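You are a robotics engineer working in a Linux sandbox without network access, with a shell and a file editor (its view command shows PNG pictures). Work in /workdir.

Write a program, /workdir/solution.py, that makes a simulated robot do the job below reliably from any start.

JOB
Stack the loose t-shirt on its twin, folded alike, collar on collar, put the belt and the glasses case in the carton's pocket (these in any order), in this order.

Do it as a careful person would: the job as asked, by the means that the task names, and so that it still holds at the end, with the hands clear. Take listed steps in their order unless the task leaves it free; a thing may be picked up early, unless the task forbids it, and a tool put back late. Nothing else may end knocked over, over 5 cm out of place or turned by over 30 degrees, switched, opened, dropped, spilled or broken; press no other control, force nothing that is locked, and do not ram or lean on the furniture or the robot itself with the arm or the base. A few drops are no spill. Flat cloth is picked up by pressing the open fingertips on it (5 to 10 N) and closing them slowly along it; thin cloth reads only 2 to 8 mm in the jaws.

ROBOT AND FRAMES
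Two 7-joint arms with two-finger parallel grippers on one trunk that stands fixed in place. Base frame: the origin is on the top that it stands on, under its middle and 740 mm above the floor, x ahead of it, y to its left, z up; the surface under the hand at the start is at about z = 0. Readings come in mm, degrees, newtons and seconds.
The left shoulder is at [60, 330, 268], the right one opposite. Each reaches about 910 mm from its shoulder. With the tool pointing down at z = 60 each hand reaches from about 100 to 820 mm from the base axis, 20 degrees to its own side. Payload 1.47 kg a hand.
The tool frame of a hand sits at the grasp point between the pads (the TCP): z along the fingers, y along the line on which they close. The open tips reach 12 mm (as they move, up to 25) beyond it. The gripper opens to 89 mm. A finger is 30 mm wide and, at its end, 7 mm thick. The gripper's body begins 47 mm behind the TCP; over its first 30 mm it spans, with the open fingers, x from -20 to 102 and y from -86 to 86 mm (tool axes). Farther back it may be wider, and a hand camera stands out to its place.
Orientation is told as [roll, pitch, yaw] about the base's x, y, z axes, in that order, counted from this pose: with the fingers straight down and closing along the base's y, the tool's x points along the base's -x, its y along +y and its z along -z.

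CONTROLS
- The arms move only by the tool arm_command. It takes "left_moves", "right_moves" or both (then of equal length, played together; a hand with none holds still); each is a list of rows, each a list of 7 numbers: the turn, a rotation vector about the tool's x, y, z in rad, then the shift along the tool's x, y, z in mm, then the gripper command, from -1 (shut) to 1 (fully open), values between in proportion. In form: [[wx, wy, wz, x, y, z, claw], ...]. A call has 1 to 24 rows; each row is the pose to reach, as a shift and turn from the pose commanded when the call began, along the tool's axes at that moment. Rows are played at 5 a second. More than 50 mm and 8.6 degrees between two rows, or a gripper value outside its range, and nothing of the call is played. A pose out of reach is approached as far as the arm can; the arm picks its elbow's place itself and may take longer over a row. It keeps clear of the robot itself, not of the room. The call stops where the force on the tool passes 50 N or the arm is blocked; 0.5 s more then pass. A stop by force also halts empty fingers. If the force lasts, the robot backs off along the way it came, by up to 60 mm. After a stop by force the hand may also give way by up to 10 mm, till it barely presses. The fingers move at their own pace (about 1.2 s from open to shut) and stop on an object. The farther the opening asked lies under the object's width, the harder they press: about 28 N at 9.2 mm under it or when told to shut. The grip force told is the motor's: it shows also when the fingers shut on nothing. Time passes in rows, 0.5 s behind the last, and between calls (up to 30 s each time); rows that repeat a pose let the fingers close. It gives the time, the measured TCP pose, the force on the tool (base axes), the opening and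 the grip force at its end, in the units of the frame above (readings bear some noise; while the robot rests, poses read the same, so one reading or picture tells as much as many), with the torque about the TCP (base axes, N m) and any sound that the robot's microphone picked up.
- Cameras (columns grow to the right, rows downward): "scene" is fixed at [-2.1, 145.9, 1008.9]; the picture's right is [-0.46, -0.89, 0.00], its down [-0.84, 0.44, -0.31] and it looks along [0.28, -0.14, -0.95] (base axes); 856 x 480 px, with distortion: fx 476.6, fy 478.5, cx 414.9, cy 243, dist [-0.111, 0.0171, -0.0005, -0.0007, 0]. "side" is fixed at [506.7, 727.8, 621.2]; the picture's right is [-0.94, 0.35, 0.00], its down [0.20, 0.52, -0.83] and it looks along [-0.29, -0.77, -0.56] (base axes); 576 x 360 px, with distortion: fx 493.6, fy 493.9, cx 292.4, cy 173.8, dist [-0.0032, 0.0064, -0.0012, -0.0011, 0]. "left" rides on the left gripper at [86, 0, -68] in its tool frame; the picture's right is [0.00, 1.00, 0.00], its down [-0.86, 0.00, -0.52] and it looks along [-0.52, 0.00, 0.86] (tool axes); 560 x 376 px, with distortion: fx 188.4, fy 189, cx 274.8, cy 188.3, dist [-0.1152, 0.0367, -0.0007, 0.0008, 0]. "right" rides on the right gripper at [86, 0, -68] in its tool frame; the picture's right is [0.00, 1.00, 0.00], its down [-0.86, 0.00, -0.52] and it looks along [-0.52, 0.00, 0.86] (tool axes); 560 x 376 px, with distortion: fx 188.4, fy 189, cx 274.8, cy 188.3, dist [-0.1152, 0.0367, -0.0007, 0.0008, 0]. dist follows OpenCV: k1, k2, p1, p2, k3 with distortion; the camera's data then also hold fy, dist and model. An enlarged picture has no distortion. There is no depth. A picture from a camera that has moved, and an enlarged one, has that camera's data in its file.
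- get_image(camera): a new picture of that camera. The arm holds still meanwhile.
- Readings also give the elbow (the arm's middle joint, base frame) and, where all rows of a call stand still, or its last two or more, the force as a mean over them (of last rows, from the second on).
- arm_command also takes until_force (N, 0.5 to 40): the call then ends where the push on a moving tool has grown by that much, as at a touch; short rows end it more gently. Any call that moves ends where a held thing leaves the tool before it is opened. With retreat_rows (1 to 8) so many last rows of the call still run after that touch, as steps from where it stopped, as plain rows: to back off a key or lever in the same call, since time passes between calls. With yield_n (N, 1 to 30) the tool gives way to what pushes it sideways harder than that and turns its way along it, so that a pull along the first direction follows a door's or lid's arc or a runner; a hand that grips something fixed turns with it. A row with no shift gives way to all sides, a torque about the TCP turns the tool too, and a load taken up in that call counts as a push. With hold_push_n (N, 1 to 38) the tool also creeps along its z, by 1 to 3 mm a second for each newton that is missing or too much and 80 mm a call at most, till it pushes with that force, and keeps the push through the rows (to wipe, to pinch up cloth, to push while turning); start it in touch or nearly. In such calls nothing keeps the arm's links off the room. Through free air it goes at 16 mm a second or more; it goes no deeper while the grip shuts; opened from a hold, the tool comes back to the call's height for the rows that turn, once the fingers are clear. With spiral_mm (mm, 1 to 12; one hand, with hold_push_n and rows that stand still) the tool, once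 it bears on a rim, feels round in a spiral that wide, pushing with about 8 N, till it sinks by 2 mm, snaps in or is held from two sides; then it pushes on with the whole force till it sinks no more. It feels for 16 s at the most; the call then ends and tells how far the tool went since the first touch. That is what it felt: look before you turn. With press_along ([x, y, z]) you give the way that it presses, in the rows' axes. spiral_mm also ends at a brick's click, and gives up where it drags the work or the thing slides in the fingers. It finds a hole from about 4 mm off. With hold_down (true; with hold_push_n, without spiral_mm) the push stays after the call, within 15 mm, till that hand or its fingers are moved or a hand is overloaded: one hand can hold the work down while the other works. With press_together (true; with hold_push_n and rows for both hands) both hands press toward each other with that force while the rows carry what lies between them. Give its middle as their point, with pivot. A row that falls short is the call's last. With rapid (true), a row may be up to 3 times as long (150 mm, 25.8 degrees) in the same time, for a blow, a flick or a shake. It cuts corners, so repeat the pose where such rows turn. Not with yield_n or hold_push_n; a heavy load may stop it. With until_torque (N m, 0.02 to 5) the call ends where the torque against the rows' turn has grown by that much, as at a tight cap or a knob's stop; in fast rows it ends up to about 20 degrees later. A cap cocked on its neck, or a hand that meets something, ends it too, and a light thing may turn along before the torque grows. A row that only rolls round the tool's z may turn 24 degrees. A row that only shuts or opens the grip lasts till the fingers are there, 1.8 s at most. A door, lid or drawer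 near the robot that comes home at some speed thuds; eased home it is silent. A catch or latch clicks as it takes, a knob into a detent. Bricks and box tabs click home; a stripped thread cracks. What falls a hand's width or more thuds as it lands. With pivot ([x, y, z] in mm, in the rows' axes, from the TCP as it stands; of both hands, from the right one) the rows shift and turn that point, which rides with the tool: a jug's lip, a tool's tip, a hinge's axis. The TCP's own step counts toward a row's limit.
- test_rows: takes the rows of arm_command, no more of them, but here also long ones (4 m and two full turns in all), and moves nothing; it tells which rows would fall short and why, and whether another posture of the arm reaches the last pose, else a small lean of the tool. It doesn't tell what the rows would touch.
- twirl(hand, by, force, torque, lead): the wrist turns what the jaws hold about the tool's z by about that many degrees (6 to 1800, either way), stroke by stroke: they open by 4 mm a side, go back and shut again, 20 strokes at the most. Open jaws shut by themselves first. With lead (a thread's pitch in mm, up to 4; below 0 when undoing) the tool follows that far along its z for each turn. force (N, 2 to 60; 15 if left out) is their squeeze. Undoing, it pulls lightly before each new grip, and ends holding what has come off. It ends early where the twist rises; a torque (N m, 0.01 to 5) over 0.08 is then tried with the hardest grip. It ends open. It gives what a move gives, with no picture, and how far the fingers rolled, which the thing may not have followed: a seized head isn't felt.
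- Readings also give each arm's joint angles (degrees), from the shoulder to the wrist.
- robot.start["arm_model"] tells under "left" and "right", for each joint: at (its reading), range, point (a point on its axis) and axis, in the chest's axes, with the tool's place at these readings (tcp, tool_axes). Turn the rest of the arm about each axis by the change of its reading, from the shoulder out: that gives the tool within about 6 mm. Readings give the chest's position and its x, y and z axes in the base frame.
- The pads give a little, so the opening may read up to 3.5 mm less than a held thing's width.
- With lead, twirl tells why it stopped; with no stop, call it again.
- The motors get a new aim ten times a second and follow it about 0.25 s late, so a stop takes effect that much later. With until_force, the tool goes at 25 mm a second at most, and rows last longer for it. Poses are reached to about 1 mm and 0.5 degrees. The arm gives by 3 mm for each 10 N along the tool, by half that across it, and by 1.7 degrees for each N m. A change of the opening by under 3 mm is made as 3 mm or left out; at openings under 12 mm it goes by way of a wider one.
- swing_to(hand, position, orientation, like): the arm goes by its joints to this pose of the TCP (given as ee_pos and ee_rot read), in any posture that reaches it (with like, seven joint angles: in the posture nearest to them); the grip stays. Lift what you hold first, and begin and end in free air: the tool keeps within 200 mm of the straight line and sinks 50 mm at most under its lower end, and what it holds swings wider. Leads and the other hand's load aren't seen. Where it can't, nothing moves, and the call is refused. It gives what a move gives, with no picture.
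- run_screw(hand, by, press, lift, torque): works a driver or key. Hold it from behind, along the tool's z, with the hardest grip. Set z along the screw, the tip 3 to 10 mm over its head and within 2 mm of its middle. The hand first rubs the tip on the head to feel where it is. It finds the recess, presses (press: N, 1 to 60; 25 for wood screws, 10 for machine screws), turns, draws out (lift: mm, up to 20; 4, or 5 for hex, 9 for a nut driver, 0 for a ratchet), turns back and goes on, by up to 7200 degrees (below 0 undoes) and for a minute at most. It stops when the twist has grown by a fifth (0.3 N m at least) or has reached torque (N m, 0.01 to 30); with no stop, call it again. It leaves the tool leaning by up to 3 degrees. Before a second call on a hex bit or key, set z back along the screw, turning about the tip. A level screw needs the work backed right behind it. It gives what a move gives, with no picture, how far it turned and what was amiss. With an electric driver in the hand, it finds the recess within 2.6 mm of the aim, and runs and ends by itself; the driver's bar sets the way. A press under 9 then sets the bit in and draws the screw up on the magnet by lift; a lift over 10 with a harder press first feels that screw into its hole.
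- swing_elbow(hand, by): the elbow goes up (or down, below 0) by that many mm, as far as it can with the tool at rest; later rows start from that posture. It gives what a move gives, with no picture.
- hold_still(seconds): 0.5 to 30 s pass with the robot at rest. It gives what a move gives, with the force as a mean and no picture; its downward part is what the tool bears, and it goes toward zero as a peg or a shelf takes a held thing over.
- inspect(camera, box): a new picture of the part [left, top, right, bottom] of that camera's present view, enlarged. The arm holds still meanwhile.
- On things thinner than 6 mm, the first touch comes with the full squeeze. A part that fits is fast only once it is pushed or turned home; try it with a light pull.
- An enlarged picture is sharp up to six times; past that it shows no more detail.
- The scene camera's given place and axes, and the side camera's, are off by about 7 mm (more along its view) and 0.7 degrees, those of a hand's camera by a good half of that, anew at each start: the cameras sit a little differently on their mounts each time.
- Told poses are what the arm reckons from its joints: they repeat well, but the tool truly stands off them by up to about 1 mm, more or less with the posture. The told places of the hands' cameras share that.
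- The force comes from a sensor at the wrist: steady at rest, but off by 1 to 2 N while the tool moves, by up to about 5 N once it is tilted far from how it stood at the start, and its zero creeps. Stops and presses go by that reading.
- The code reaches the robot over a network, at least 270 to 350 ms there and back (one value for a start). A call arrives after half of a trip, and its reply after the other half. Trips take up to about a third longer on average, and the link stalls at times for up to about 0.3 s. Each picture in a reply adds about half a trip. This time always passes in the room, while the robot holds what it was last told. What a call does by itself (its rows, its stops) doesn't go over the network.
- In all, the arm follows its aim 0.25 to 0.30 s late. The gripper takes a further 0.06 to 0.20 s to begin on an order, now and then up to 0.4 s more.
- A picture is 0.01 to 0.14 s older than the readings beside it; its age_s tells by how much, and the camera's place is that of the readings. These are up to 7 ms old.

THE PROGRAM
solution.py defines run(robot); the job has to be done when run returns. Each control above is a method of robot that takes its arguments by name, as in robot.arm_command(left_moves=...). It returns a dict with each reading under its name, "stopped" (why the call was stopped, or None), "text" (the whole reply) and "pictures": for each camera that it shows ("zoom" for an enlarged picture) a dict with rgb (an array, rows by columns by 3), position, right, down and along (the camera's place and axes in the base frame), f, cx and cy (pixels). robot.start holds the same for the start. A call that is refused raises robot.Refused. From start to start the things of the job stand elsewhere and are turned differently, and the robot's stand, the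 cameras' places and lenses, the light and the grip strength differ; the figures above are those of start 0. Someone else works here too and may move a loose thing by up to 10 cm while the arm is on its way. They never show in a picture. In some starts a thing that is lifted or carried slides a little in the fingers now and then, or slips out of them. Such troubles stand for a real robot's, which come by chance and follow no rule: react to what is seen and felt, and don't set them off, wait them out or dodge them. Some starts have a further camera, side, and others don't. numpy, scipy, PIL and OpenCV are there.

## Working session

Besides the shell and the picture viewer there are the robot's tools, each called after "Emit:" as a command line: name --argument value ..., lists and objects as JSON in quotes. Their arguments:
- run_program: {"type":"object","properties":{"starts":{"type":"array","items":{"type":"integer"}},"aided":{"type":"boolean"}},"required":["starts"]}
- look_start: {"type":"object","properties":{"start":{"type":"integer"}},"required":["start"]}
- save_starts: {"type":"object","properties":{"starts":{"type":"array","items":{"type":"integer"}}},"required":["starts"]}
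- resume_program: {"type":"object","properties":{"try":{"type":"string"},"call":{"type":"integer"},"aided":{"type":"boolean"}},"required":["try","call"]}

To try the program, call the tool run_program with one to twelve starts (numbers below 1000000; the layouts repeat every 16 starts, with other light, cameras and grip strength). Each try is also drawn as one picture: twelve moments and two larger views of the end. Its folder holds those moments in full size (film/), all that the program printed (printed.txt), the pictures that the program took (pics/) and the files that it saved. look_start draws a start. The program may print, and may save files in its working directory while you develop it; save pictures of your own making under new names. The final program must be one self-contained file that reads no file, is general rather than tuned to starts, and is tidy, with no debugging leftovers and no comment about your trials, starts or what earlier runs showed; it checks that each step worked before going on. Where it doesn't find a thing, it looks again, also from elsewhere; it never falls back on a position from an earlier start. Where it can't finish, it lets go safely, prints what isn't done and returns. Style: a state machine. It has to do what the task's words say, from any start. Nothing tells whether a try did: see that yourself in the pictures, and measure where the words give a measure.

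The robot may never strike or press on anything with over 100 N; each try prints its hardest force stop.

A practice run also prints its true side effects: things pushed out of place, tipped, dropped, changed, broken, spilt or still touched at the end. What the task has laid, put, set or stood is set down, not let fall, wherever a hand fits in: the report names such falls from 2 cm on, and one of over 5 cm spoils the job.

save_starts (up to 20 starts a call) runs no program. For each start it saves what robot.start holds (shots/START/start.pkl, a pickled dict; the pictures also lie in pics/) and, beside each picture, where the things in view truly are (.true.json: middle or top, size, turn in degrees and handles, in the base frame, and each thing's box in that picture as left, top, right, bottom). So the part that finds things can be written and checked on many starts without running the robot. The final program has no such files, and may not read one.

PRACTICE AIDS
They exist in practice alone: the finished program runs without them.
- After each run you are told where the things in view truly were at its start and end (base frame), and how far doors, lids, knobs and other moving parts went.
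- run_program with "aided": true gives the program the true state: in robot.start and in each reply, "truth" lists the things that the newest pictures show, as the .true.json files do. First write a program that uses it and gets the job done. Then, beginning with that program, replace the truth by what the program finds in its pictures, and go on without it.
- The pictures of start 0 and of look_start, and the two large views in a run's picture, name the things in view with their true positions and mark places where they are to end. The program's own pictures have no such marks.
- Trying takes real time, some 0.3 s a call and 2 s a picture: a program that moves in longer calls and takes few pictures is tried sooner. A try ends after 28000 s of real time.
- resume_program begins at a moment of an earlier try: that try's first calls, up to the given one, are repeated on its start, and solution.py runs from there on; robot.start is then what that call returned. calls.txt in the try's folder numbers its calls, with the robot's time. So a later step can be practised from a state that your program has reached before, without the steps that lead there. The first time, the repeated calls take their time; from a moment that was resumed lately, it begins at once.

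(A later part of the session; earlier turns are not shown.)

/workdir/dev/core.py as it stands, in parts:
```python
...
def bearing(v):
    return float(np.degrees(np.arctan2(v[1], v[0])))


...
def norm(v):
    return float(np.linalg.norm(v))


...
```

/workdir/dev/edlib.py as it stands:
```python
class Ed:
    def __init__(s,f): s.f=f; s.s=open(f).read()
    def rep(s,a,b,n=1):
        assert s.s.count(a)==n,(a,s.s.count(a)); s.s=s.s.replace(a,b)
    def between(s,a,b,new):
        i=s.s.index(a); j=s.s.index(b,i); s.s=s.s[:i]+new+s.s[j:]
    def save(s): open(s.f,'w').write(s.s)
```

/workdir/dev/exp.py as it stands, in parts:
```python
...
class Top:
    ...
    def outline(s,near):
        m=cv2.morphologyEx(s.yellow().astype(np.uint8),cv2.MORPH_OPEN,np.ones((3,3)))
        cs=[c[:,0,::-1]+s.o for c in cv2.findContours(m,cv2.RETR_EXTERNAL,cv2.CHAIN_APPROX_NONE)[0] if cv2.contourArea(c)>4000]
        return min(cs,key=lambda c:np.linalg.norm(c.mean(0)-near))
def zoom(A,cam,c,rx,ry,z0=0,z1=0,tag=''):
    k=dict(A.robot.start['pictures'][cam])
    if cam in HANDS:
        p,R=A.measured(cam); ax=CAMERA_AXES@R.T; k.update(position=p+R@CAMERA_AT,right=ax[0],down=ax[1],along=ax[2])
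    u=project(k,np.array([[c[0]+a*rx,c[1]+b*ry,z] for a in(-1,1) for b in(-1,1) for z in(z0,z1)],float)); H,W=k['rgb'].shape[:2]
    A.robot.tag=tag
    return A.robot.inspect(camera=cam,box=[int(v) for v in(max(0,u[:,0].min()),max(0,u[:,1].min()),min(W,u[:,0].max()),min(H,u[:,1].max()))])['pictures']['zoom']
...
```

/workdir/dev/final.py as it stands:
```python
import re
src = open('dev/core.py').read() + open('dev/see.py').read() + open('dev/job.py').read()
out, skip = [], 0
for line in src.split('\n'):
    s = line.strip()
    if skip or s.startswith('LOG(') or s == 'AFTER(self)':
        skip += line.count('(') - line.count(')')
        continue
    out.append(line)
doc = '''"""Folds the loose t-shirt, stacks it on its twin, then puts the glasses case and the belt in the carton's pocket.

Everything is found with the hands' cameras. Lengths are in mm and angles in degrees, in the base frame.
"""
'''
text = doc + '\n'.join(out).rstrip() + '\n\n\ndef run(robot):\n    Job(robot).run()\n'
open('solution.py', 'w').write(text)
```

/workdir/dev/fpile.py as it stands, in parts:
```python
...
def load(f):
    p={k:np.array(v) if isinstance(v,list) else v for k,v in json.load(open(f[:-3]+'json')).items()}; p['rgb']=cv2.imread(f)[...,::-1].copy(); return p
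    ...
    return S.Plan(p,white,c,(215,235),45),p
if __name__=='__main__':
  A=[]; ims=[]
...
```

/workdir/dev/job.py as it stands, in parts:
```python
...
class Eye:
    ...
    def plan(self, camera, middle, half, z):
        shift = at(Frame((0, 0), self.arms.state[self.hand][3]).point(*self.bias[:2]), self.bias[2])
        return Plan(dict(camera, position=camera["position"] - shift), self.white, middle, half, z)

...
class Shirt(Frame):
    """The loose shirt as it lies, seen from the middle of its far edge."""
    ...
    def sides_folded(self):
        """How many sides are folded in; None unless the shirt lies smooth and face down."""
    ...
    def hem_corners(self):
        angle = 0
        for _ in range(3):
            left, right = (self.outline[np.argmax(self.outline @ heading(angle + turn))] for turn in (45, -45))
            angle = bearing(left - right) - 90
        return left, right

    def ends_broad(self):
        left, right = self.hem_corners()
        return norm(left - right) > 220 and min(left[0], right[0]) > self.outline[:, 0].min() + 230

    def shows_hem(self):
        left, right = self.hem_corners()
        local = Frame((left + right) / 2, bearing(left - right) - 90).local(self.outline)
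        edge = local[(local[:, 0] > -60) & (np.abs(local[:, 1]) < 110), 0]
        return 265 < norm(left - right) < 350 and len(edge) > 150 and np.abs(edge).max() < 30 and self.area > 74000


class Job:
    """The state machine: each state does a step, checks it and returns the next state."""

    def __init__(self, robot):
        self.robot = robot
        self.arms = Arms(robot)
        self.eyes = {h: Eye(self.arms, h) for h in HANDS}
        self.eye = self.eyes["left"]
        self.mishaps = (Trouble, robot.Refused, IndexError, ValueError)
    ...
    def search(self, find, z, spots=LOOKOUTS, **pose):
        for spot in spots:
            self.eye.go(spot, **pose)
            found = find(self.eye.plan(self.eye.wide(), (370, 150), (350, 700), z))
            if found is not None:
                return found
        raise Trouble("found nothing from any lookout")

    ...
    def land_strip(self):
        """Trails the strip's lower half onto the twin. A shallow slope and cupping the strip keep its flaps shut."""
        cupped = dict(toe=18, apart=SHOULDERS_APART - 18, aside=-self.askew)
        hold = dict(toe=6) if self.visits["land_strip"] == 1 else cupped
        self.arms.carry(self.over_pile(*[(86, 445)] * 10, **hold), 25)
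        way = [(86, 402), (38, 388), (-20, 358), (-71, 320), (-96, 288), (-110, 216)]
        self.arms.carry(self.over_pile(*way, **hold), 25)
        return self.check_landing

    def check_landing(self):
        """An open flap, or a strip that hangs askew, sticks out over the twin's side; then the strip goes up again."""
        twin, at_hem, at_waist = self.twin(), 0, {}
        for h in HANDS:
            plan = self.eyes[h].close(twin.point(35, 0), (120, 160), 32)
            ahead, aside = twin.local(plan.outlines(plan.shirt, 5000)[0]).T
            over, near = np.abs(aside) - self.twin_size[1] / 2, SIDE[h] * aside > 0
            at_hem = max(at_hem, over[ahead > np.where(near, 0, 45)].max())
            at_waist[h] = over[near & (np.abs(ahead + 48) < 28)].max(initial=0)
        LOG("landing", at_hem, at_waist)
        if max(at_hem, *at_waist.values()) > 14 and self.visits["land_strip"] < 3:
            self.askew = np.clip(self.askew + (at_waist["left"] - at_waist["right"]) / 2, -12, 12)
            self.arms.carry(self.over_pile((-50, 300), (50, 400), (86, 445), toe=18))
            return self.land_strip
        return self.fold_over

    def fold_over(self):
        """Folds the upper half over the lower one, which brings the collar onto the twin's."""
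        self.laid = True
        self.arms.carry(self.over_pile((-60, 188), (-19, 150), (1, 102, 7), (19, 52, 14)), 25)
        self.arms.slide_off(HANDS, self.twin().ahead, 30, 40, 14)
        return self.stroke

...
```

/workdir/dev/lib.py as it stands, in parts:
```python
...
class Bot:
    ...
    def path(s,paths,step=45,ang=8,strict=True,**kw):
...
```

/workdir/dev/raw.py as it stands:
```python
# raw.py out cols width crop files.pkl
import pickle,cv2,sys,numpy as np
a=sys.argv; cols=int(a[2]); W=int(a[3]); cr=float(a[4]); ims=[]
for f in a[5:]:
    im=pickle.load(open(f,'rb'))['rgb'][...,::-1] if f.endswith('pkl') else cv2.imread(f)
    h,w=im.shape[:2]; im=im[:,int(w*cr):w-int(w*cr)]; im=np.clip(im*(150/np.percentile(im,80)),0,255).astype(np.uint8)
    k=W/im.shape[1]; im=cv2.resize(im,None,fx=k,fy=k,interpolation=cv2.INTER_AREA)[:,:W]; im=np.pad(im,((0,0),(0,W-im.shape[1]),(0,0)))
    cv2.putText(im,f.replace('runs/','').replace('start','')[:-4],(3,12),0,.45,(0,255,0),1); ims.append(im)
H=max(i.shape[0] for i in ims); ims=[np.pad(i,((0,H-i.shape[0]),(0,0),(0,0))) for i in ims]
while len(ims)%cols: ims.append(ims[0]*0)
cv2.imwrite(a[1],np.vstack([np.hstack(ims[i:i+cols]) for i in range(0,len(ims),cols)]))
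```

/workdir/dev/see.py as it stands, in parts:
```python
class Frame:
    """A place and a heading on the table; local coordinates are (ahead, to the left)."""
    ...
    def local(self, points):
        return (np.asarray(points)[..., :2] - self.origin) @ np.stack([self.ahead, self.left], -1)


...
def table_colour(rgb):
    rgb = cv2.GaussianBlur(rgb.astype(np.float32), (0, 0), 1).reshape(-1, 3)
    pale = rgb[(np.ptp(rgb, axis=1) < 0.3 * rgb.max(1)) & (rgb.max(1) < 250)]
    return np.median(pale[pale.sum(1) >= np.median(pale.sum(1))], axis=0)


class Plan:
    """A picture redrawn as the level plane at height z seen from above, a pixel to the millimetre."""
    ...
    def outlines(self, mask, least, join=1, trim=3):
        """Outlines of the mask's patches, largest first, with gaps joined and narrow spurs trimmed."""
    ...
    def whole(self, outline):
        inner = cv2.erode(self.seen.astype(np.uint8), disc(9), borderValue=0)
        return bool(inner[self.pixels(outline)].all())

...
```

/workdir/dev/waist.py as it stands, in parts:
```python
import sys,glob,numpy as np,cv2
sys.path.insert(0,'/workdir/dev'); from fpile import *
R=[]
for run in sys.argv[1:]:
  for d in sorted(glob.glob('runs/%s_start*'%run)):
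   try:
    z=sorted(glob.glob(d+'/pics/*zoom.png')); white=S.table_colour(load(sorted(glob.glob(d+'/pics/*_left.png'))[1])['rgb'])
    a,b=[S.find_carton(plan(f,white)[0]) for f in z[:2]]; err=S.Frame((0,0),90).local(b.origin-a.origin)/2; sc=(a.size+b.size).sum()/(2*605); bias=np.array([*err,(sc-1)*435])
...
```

View /tmp/a.png

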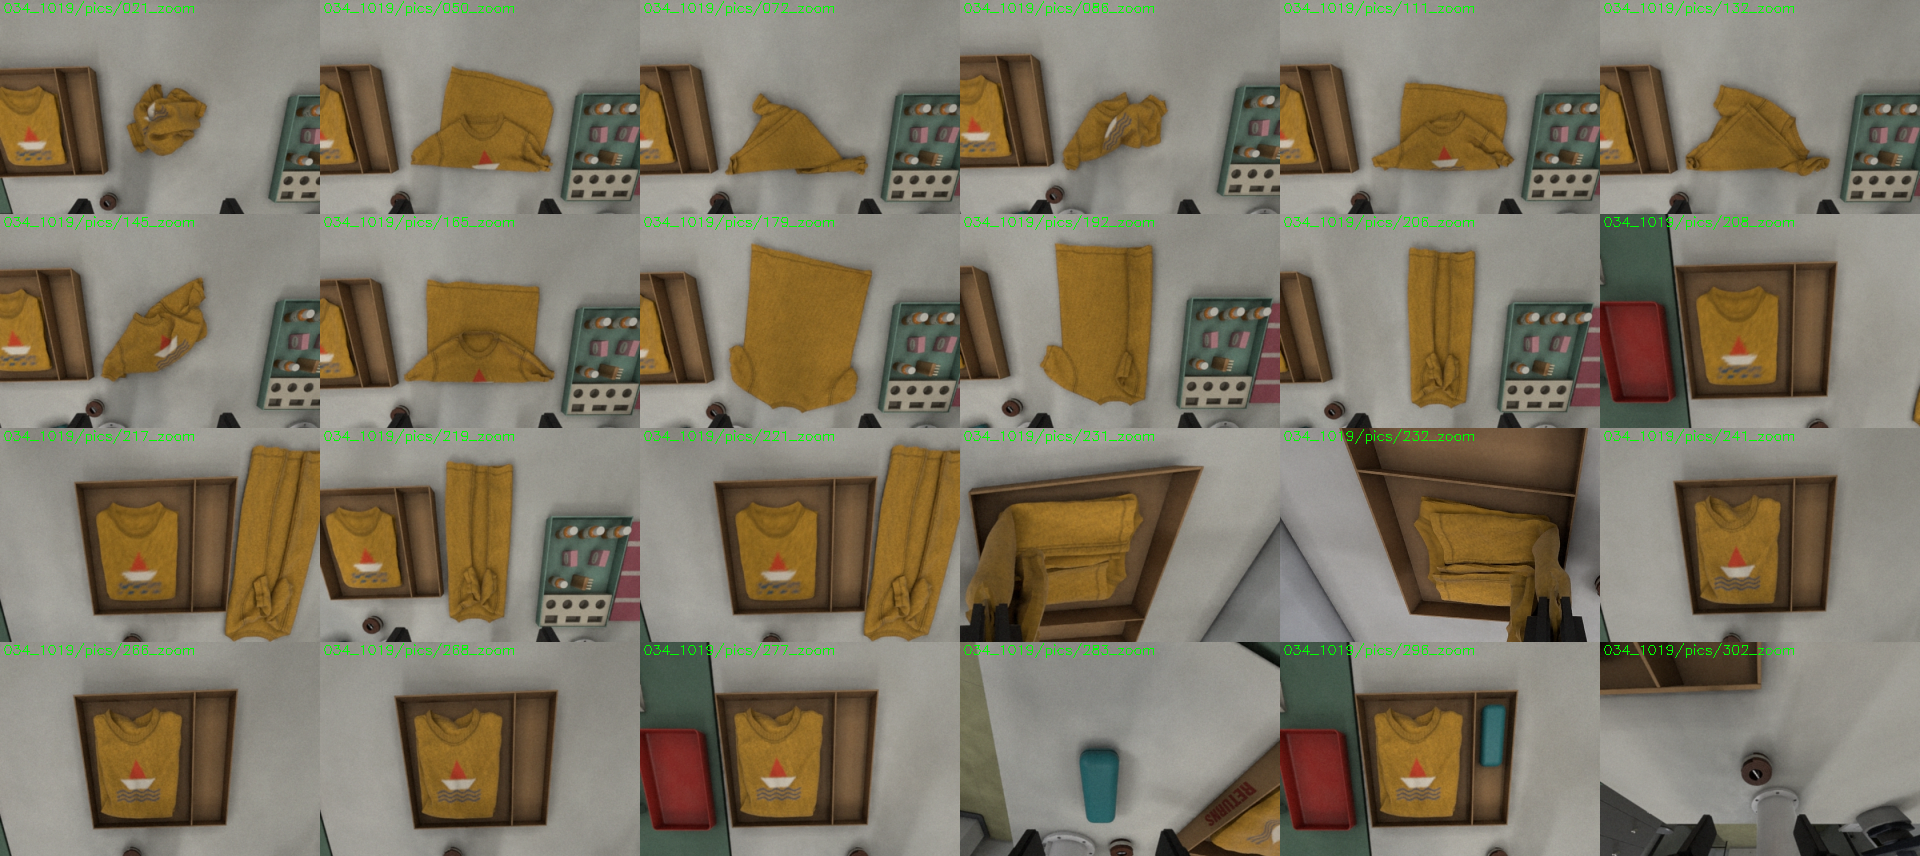

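View /tmp/b.png

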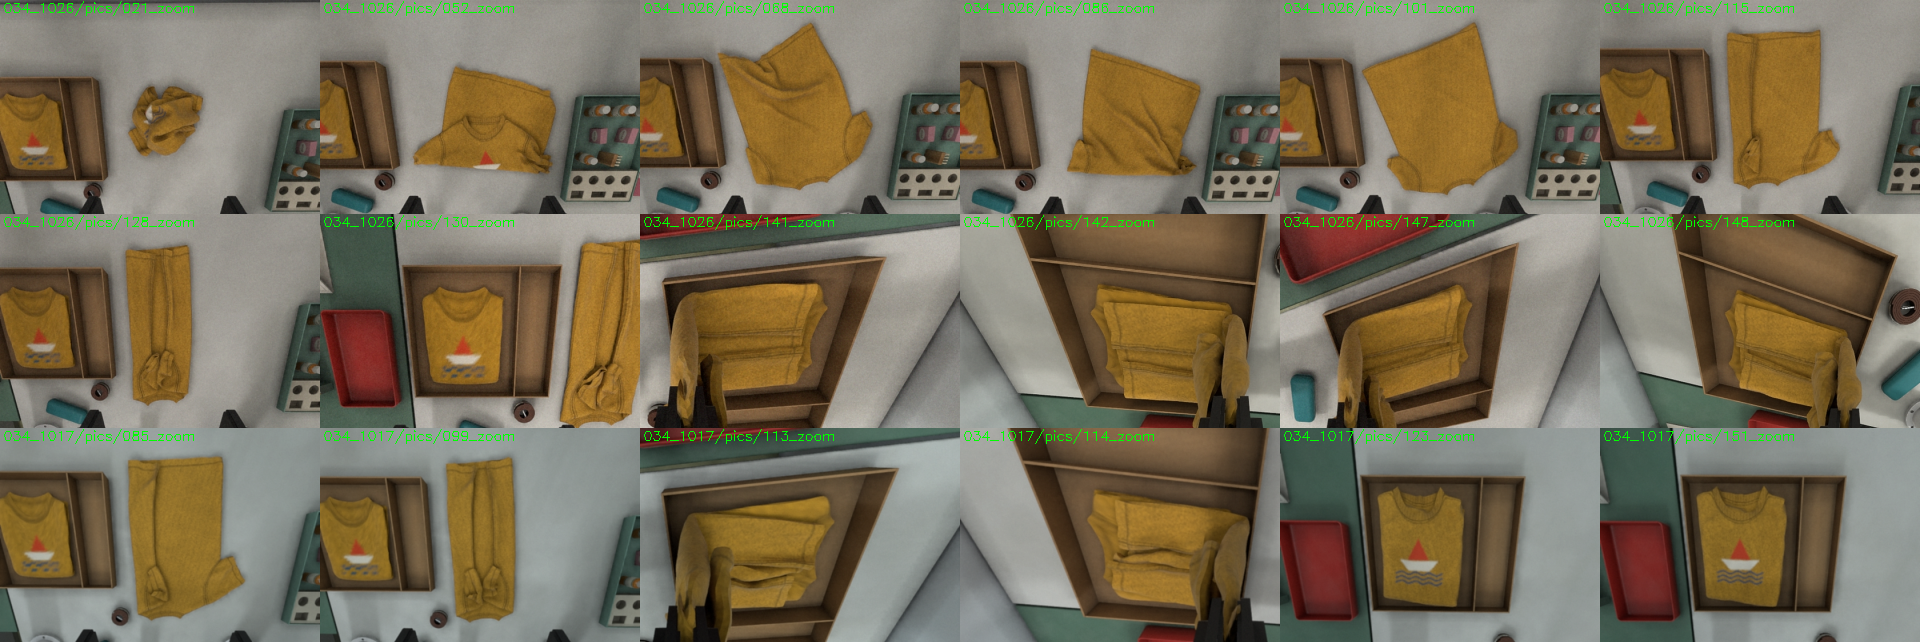

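```bash
cd /workdir; cat > dev/hem.py <<'EOF'
import sys,glob,numpy as np,cv2
sys.path.insert(0,'/workdir/dev'); from fpile import *
def shirt(f,white):
    p=load(f); H,W=p['rgb'].shape[:2]; r=p['along']+p['right']*(W/2-p['cx'])/p['f']+p['down']*(H/2-p['cy'])/p['f']; t=(4-p['position'][2])/r[2]; c=(p['position']+t*r)[:2]
    P=S.Plan(p,white,c,(290,320),4); O=[o for o in P.outlines(P.shirt,20000) if P.whole(o)]
    O.sort(key=lambda o:S.norm(o.mean(0)-c)); return S.Shirt(P,O[0],0),P,p
def info(s):
    l,r=s.hem_corners(); F=S.Frame((l+r)/2,S.bearing(l-r)-90); L=F.local(s.outline); e=L[(L[:,0]>-60)&(np.abs(L[:,1])<110),0]
    return 'hem %d ang %3d n %d dev %3d %3d area %d depth %d shows %d broad %d'%(S.norm(l-r),F.angle,len(e),e.min() if len(e) else 0,e.max() if len(e) else 0,s.area,min(l[0],r[0])-s.outline[:,0].min(),s.shows_hem(),s.ends_broad())
if __name__=='__main__':
  for run in sys.argv[1:]:
    for d in sorted(glob.glob('runs/%s_start*'%run)):
        z=sorted(glob.glob(d+'/pics/*zoom.png')); white=S.table_colour(load(sorted(glob.glob(d+'/pics/*_left.png'))[1])['rgb'])
        for i in [4]+([7,10] if d.endswith('1019') else [6] if d.endswith('1026') else []):
            try: print(d[5:],i,info(shirt(z[i],white)[0]))
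            except Exception as e: print(d,repr(e))
EOF
python3 dev/hem.py 027 032 033 034
```

```text
027_start288 4 hem 293 ang -10 n 217 dev   0   5 area 82615 depth 228 shows 1 broad 0
027_start289 4 hem 299 ang -11 n 216 dev   1   7 area 89397 depth 236 shows 1 broad 1
027_start290 4 hem 280 ang -12 n 215 dev   1   6 area 85041 depth 236 shows 1 broad 1
027_start291 4 hem 286 ang -12 n 215 dev   1   7 area 81126 depth 222 shows 1 broad 0
027_start292 4 hem 292 ang -11 n 215 dev   1   7 area 82603 depth 221 shows 1 broad 0
027_start293 4 hem 299 ang -12 n 215 dev   1   6 area 83599 depth 226 shows 1 broad 0
027_start294 4 hem 300 ang  -6 n 219 dev   1   7 area 83239 depth 241 shows 1 broad 1
027_start295 4 hem 297 ang -11 n 215 dev   2   8 area 86018 depth 232 shows 1 broad 1
027_start296 4 hem 297 ang  -9 n 217 dev   3   8 area 82686 depth 228 shows 1 broad 0
027_start297 4 hem 287 ang  -9 n 217 dev   1   9 area 85594 depth 232 shows 1 broad 1
027_start298 4 hem 291 ang -14 n 217 dev   3  18 area 81620 depth 207 shows 1 broad 0
027_start299 4 hem 298 ang  -8 n 218 dev   3   7 area 86389 depth 248 shows 1 broad 1
032_start384 4 hem 296 ang -11 n 215 dev   0   6 area 87704 depth 236 shows 1 broad 1
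032_start385 4 hem 287 ang -10 n 217 dev  -1   6 area 85957 depth 232 shows 1 broad 1
032_start386 4 hem 297 ang -12 n 215 dev   2   8 area 85171 depth 226 shows 1 broad 0
032_start387 4 hem 294 ang -12 n 215 dev   2   8 area 83999 depth 223 shows 1 broad 0
032_start388 4 hem 301 ang -14 n 214 dev   1   7 area 87322 depth 229 shows 1 broad 0
032_start389 4 hem 297 ang -17 n 215 dev   3  21 area 87617 depth 211 shows 1 broad 0
032_start390 4 hem 305 ang -16 n 215 dev   7  23 area 83228 depth 196 shows 1 broad 0
032_start391 4 hem 291 ang -12 n 216 dev   0   8 area 86312 depth 228 shows 1 broad 0
032_start392 4 hem 301 ang  -8 n 218 dev   3  10 area 84825 depth 232 shows 1 broad 1
032_start397 4 hem 284 ang -13 n 214 dev   0   6 area 81826 depth 221 shows 1 broad 0
032_start398 4 hem 296 ang -13 n 214 dev   1   6 area 84925 depth 230 shows 1 broad 0
032_start399 4 hem 290 ang  -9 n 217 dev   0   6 area 84784 depth 233 shows 1 broad 1
033_start1000 4 hem 291 ang -10 n 217 dev   1   6 area 82318 depth 230 shows 1 broad 0
033_start1001 4 hem 275 ang -11 n 216 dev  -3   5 area 90906 depth 246 shows 1 broad 1
033_start1002 4 hem 290 ang -10 n 217 dev   0   7 area 84943 depth 232 shows 1 broad 1
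033_start1003 4 hem 300 ang -12 n 215 dev   2   8 area 83547 depth 224 shows 1 broad 0
033_start1004 4 hem 298 ang -12 n 217 dev   4  17 area 87584 depth 221 shows 1 broad 0
033_start1005 4 hem 290 ang -13 n 216 dev   5  19 area 83370 depth 213 shows 1 broad 0
033_start1006 4 hem 284 ang -11 n 215 dev   1   9 area 82442 depth 221 shows 1 broad 0
033_start1007 4 hem 292 ang -11 n 216 dev   1   6 area 83130 depth 229 shows 1 broad 0
033_start1008 4 hem 302 ang -13 n 216 dev   4  19 area 89476 depth 220 shows 1 broad 0
033_start1009 4 hem 279 ang -11 n 216 dev   0   8 area 86212 depth 231 shows 1 broad 1
033_start1010 4 hem 278 ang -12 n 216 dev   0   6 area 88122 depth 241 shows 1 broad 1
033_start1011 4 hem 292 ang -12 n 216 dev   1   8 area 82254 depth 217 shows 1 broad 0
034_start1012 4 hem 284 ang -12 n 215 dev   0   7 area 82332 depth 230 shows 1 broad 0
034_start1013 4 hem 303 ang -11 n 215 dev   2   7 area 87132 depth 233 shows 1 broad 1
034_start1014 4 hem 287 ang  -9 n 217 dev   1   8 area 82048 depth 228 shows 1 broad 0
034_start1015 4 hem 282 ang  -9 n 217 dev   2   9 area 83581 depth 234 shows 1 broad 1
034_start1016 4 hem 305 ang -11 n 215 dev   2   6 area 86616 depth 232 shows 1 broad 1
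034_start1017 4 hem 298 ang -11 n 216 dev   0   6 area 87148 depth 235 shows 1 broad 1
034_start1018 4 hem 292 ang -11 n 216 dev   2   8 area 85940 depth 230 shows 1 broad 0
034_start1019 4 hem 263 ang -14 n 215 dev  -1   9 area 83070 depth 226 shows 0 broad 0
034_start1019 7 hem 269 ang  -7 n 217 dev   1   7 area 71028 depth 210 shows 0 broad 0
034_start1019 10 hem 294 ang  -3 n 220 dev  -6   1 area 89986 depth 263 shows 1 broad 1
034_start1024 4 hem 300 ang -14 n 216 dev   3  17 area 83827 depth 213 shows 1 broad 0
034_start1025 4 hem 271 ang  -8 n 217 dev   0   6 area 83781 depth 237 shows 1 broad 1
034_start1026 4 hem 264 ang -13 n 215 dev  -2   5 area 82539 depth 234 shows 0 broad 1
034_start1026 6 hem 301 ang -16 n 211 dev   1   5 area 95903 depth 253 shows 1 broad 1
034_start1027 4 hem 290 ang -13 n 214 dev  -2   6 area 83105 depth 228 shows 1 broad 0
```

```bash
cd /workdir; cat > /tmp/h.py <<'EOF'
import sys,glob,re,pickle,numpy as np,cv2
sys.path.insert(0,'/workdir/dev'); from hem import *
out=[]
for d in sorted(glob.glob('runs/02[789]_start*')+glob.glob('runs/03[01]_start*')):
    prev=None; cur=None; k=0
    for l in open(d+'/log.txt'):
        if l.startswith('== '): prev,cur=cur,l.split()[1]
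        m=re.search(r'pic (p\d+_read_shirt)',l)
        if m:
            p=pickle.load(open(d+'/'+m[1]+'.pkl','rb'))
            if 'dist' in p: continue
            H,W=p['rgb'].shape[:2]; r=p['along']+p['right']*(W/2-p['cx'])/p['f']+p['down']*(H/2-p['cy'])/p['f']; t=(4-p['position'][2])/r[2]; c=(p['position']+t*r)[:2]
            P=S.Plan(p,p['white'],c,(290,320),4); O=[o for o in P.outlines(P.shirt,20000) if P.whole(o)]
            if not O: continue
            O.sort(key=lambda o:S.norm(o.mean(0)-c)); s=S.Shirt(P,O[0],0)
            try:
                l_,r_=s.hem_corners(); w=S.norm(l_-r_); dep=min(l_[0],r_[0])-s.outline[:,0].min()
                if not s.shows_hem() and w>200 and dep>150 and s.sides_folded() is None: print(len(out),d[5:],m[1],prev,info(s)); out.append(d+'/'+m[1]+'.pkl')
            except Exception as e: print('err',e)
open('/tmp/l','w').write(' '.join(out))
EOF
python3 /tmp/h.py; python3 dev/raw.py /tmp/a.png 6 320 0.1 $(cat /tmp/l)
```

```text
0 028_start304 p060_read_shirt spread hem 321 ang  17 n 220 dev   8  39 area 96891 depth 217 shows 0 broad 0
1 028_start307 p060_read_shirt spread hem 346 ang -20 n 214 dev  22  50 area 87152 depth 164 shows 0 broad 0
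2 028_start310 p096_read_shirt spread hem 315 ang  20 n 217 dev   5  37 area 88395 depth 185 shows 0 broad 0
3 028_start310 p111_read_shirt return_carton hem 321 ang  21 n 215 dev   5  37 area 88097 depth 170 shows 0 broad 0
4 028_start311 p104_read_shirt spread hem 308 ang -26 n 208 dev   4  32 area 99965 depth 216 shows 0 broad 0
5 028_start312 p058_read_shirt spread hem 322 ang  18 n 212 dev   4  31 area 92494 depth 207 shows 0 broad 0
6 028_start315 p060_read_shirt spread hem 301 ang  -1 n 221 dev  15  38 area 94018 depth 253 shows 0 broad 1
7 028_start315 p071_read_shirt spread_from_cuff hem 307 ang  23 n 221 dev  10  49 area 84984 depth 181 shows 0 broad 0
8 028_start328 p124_read_shirt spread hem 277 ang   7 n 220 dev   2  31 area 71511 depth 203 shows 0 broad 0
9 029_start324 p063_read_shirt spread hem 280 ang -12 n 215 dev   0   6 area 69376 depth 191 shows 0 broad 0
10 029_start330 p098_read_shirt flatten hem 361 ang  21 n 120 dev -59 -10 area 93898 depth 292 shows 0 broad 1
11 029_start331 p170_read_shirt flatten hem 333 ang  -8 n 250 dev -59   0 area 87036 depth 282 shows 0 broad 1
12 030_start352 p180_read_shirt return_carton hem 304 ang  -3 n 220 dev  19  35 area 52738 depth 157 shows 0 broad 0
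13 030_start352 p249_read_shirt spread_from_cuff hem 224 ang  -8 n 257 dev -14  28 area 76492 depth 239 shows 0 broad 1
14 030_start352 p275_read_shirt spread hem 361 ang -10 n 220 dev  30  66 area 94905 depth 199 shows 0 broad 0
15 030_start352 p288_read_shirt spread_from_cuff hem 247 ang  12 n 215 dev   4  20 area 67343 depth 173 shows 0 broad 0
16 030_start352 p357_read_shirt spread hem 302 ang   5 n 230 dev -22  33 area 70052 depth 168 shows 0 broad 0
17 030_start354 p078_read_shirt spread hem 309 ang   2 n 234 dev -59 -12 area 79148 depth 228 shows 0 broad 0
18 030_start354 p103_read_shirt flatten hem 347 ang  16 n 220 dev -34   7 area 125354 depth 367 shows 0 broad 1
19 030_start354 p116_read_shirt lay_again hem 340 ang   0 n 249 dev -56  -6 area 97009 depth 265 shows 0 broad 1
20 030_start354 p167_read_shirt return_carton hem 284 ang  18 n 233 dev -23  12 area 47694 depth 195 shows 0 broad 0
21 030_start354 p185_read_shirt spread hem 319 ang -20 n 211 dev   4  31 area 87097 depth 195 shows 0 broad 0
22 030_start357 p125_read_shirt take_back hem 240 ang   9 n 248 dev -59  38 area 45173 depth 171 shows 0 broad 0
23 030_start357 p209_read_shirt spread_from_cuff hem 347 ang -24 n 250 dev  -9  46 area 113513 depth 199 shows 0 broad 0
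24 030_start357 p237_read_shirt spread hem 333 ang  -6 n 255 dev -54  -1 area 94901 depth 240 shows 0 broad 1
25 030_start357 p249_read_shirt spread_from_cuff hem 293 ang   6 n 222 dev   8  37 area 73134 depth 203 shows 0 broad 0
26 030_start357 p276_read_shirt spread hem 306 ang -24 n 215 dev   9  40 area 93022 depth 188 shows 0 broad 0
27 030_start357 p312_read_shirt turn_over hem 221 ang  41 n 198 dev -59  13 area 56613 depth 159 shows 0 broad 0
28 030_start360 p208_read_shirt return_carton hem 264 ang  -7 n 297 dev -59  39 area 36918 depth 184 shows 0 broad 0
29 031_start372 p038_read_shirt spread hem 260 ang -12 n 215 dev   0   7 area 85362 depth 242 shows 0 broad 1
30 031_start377 p038_read_shirt spread hem 264 ang -10 n 217 dev   0   7 area 86172 depth 243 shows 0 broad 1
```

View /tmp/a.png

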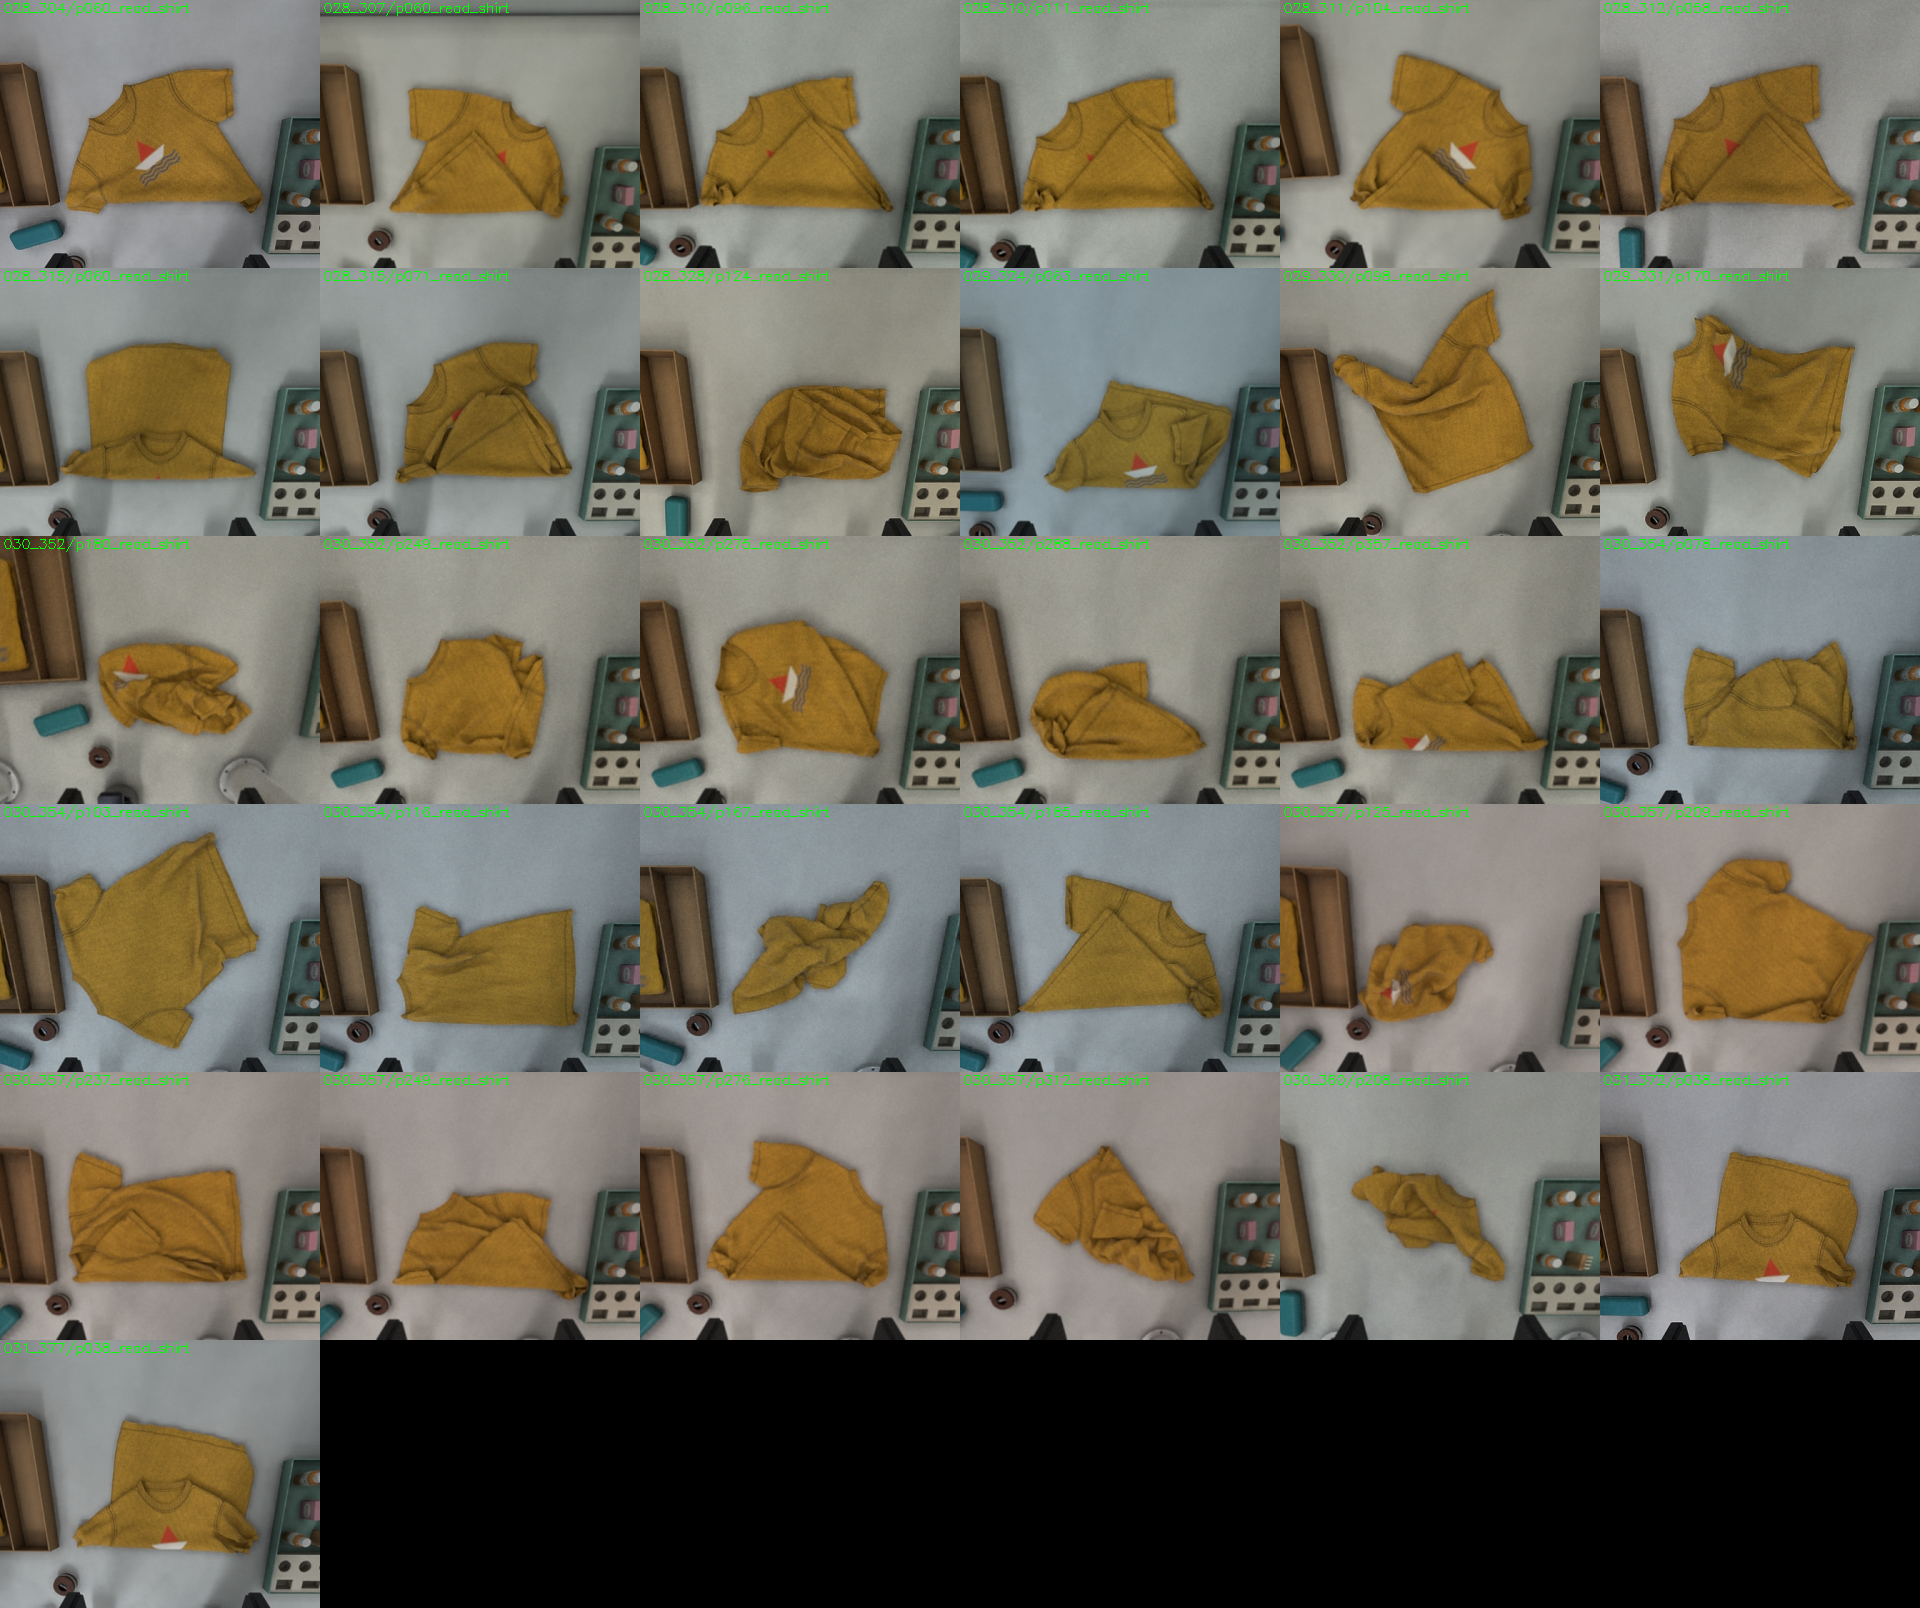

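```bash
cd /workdir; cp dev/job.py dev/job_034.py; python3 - <<'EOF'
import sys; sys.path.insert(0,'dev')
from edlib import Ed
e=Ed('dev/job.py')
e.between('''    def ends_broad(self):''','''class Job:''','''    def far_edge(self):
        """How far apart the two far corners are, and how far the edge between them strays from straight."""
        left, right = self.hem_corners()
        local = Frame((left + right) / 2, bearing(left - right) - 90).local(self.outline)
        edge = local[(local[:, 0] > -60) & (np.abs(local[:, 1]) < 110), 0]
        return norm(left - right), np.abs(edge).max() if len(edge) > 150 else np.inf

    def ends_broad(self):
        width, stray = self.far_edge()
        depth = min(corner[0] for corner in self.hem_corners()) - self.outline[:, 0].min()
        return width > 220 and (stray < 15 or depth > 230)

    def shows_hem(self):
        width, stray = self.far_edge()
        return 270 < width < 350 and stray < 30 and self.area > 74000


''')
e.rep("*[(86, 445)] * 10","*[(92, 445)] * 10")
e.rep("[(86, 402), (38, 388), (-20, 358), (-71, 320), (-96, 288), (-110, 216)]","[(92, 402), (44, 388), (-14, 358), (-65, 320), (-91, 286), (-109, 210)]")
e.rep("(50, 400), (86, 445), toe=18","(50, 400), (92, 445), toe=18")
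e.rep("(-60, 188), (-19, 150), (1, 102, 7), (19, 52, 14)","(-61, 183), (-21, 146), (-1, 100, 7), (17, 52, 14)")
e.save()
EOF
python3 dev/final.py; python3 -c "import solution"; awk 'length>120{print FILENAME": "FNR": "length}' solution.py
sed -e 's/from hem import \*/from hem import *\nsys.path.insert(0,"\/workdir"); import solution as N/' -e 's/print(len(out),d\[5:\],m\[1\],prev,info(s))/print(len(out),d[5:],prev,s.ends_broad(),N.Shirt(P,O[0],0).ends_broad(),N.Shirt(P,O[0],0).shows_hem())/' /tmp/h.py > /tmp/h2.py; python3 /tmp/h2.py | awk '$4!=$5 || $6=="True"'
```

```text
9 029_start324 spread False True False
```

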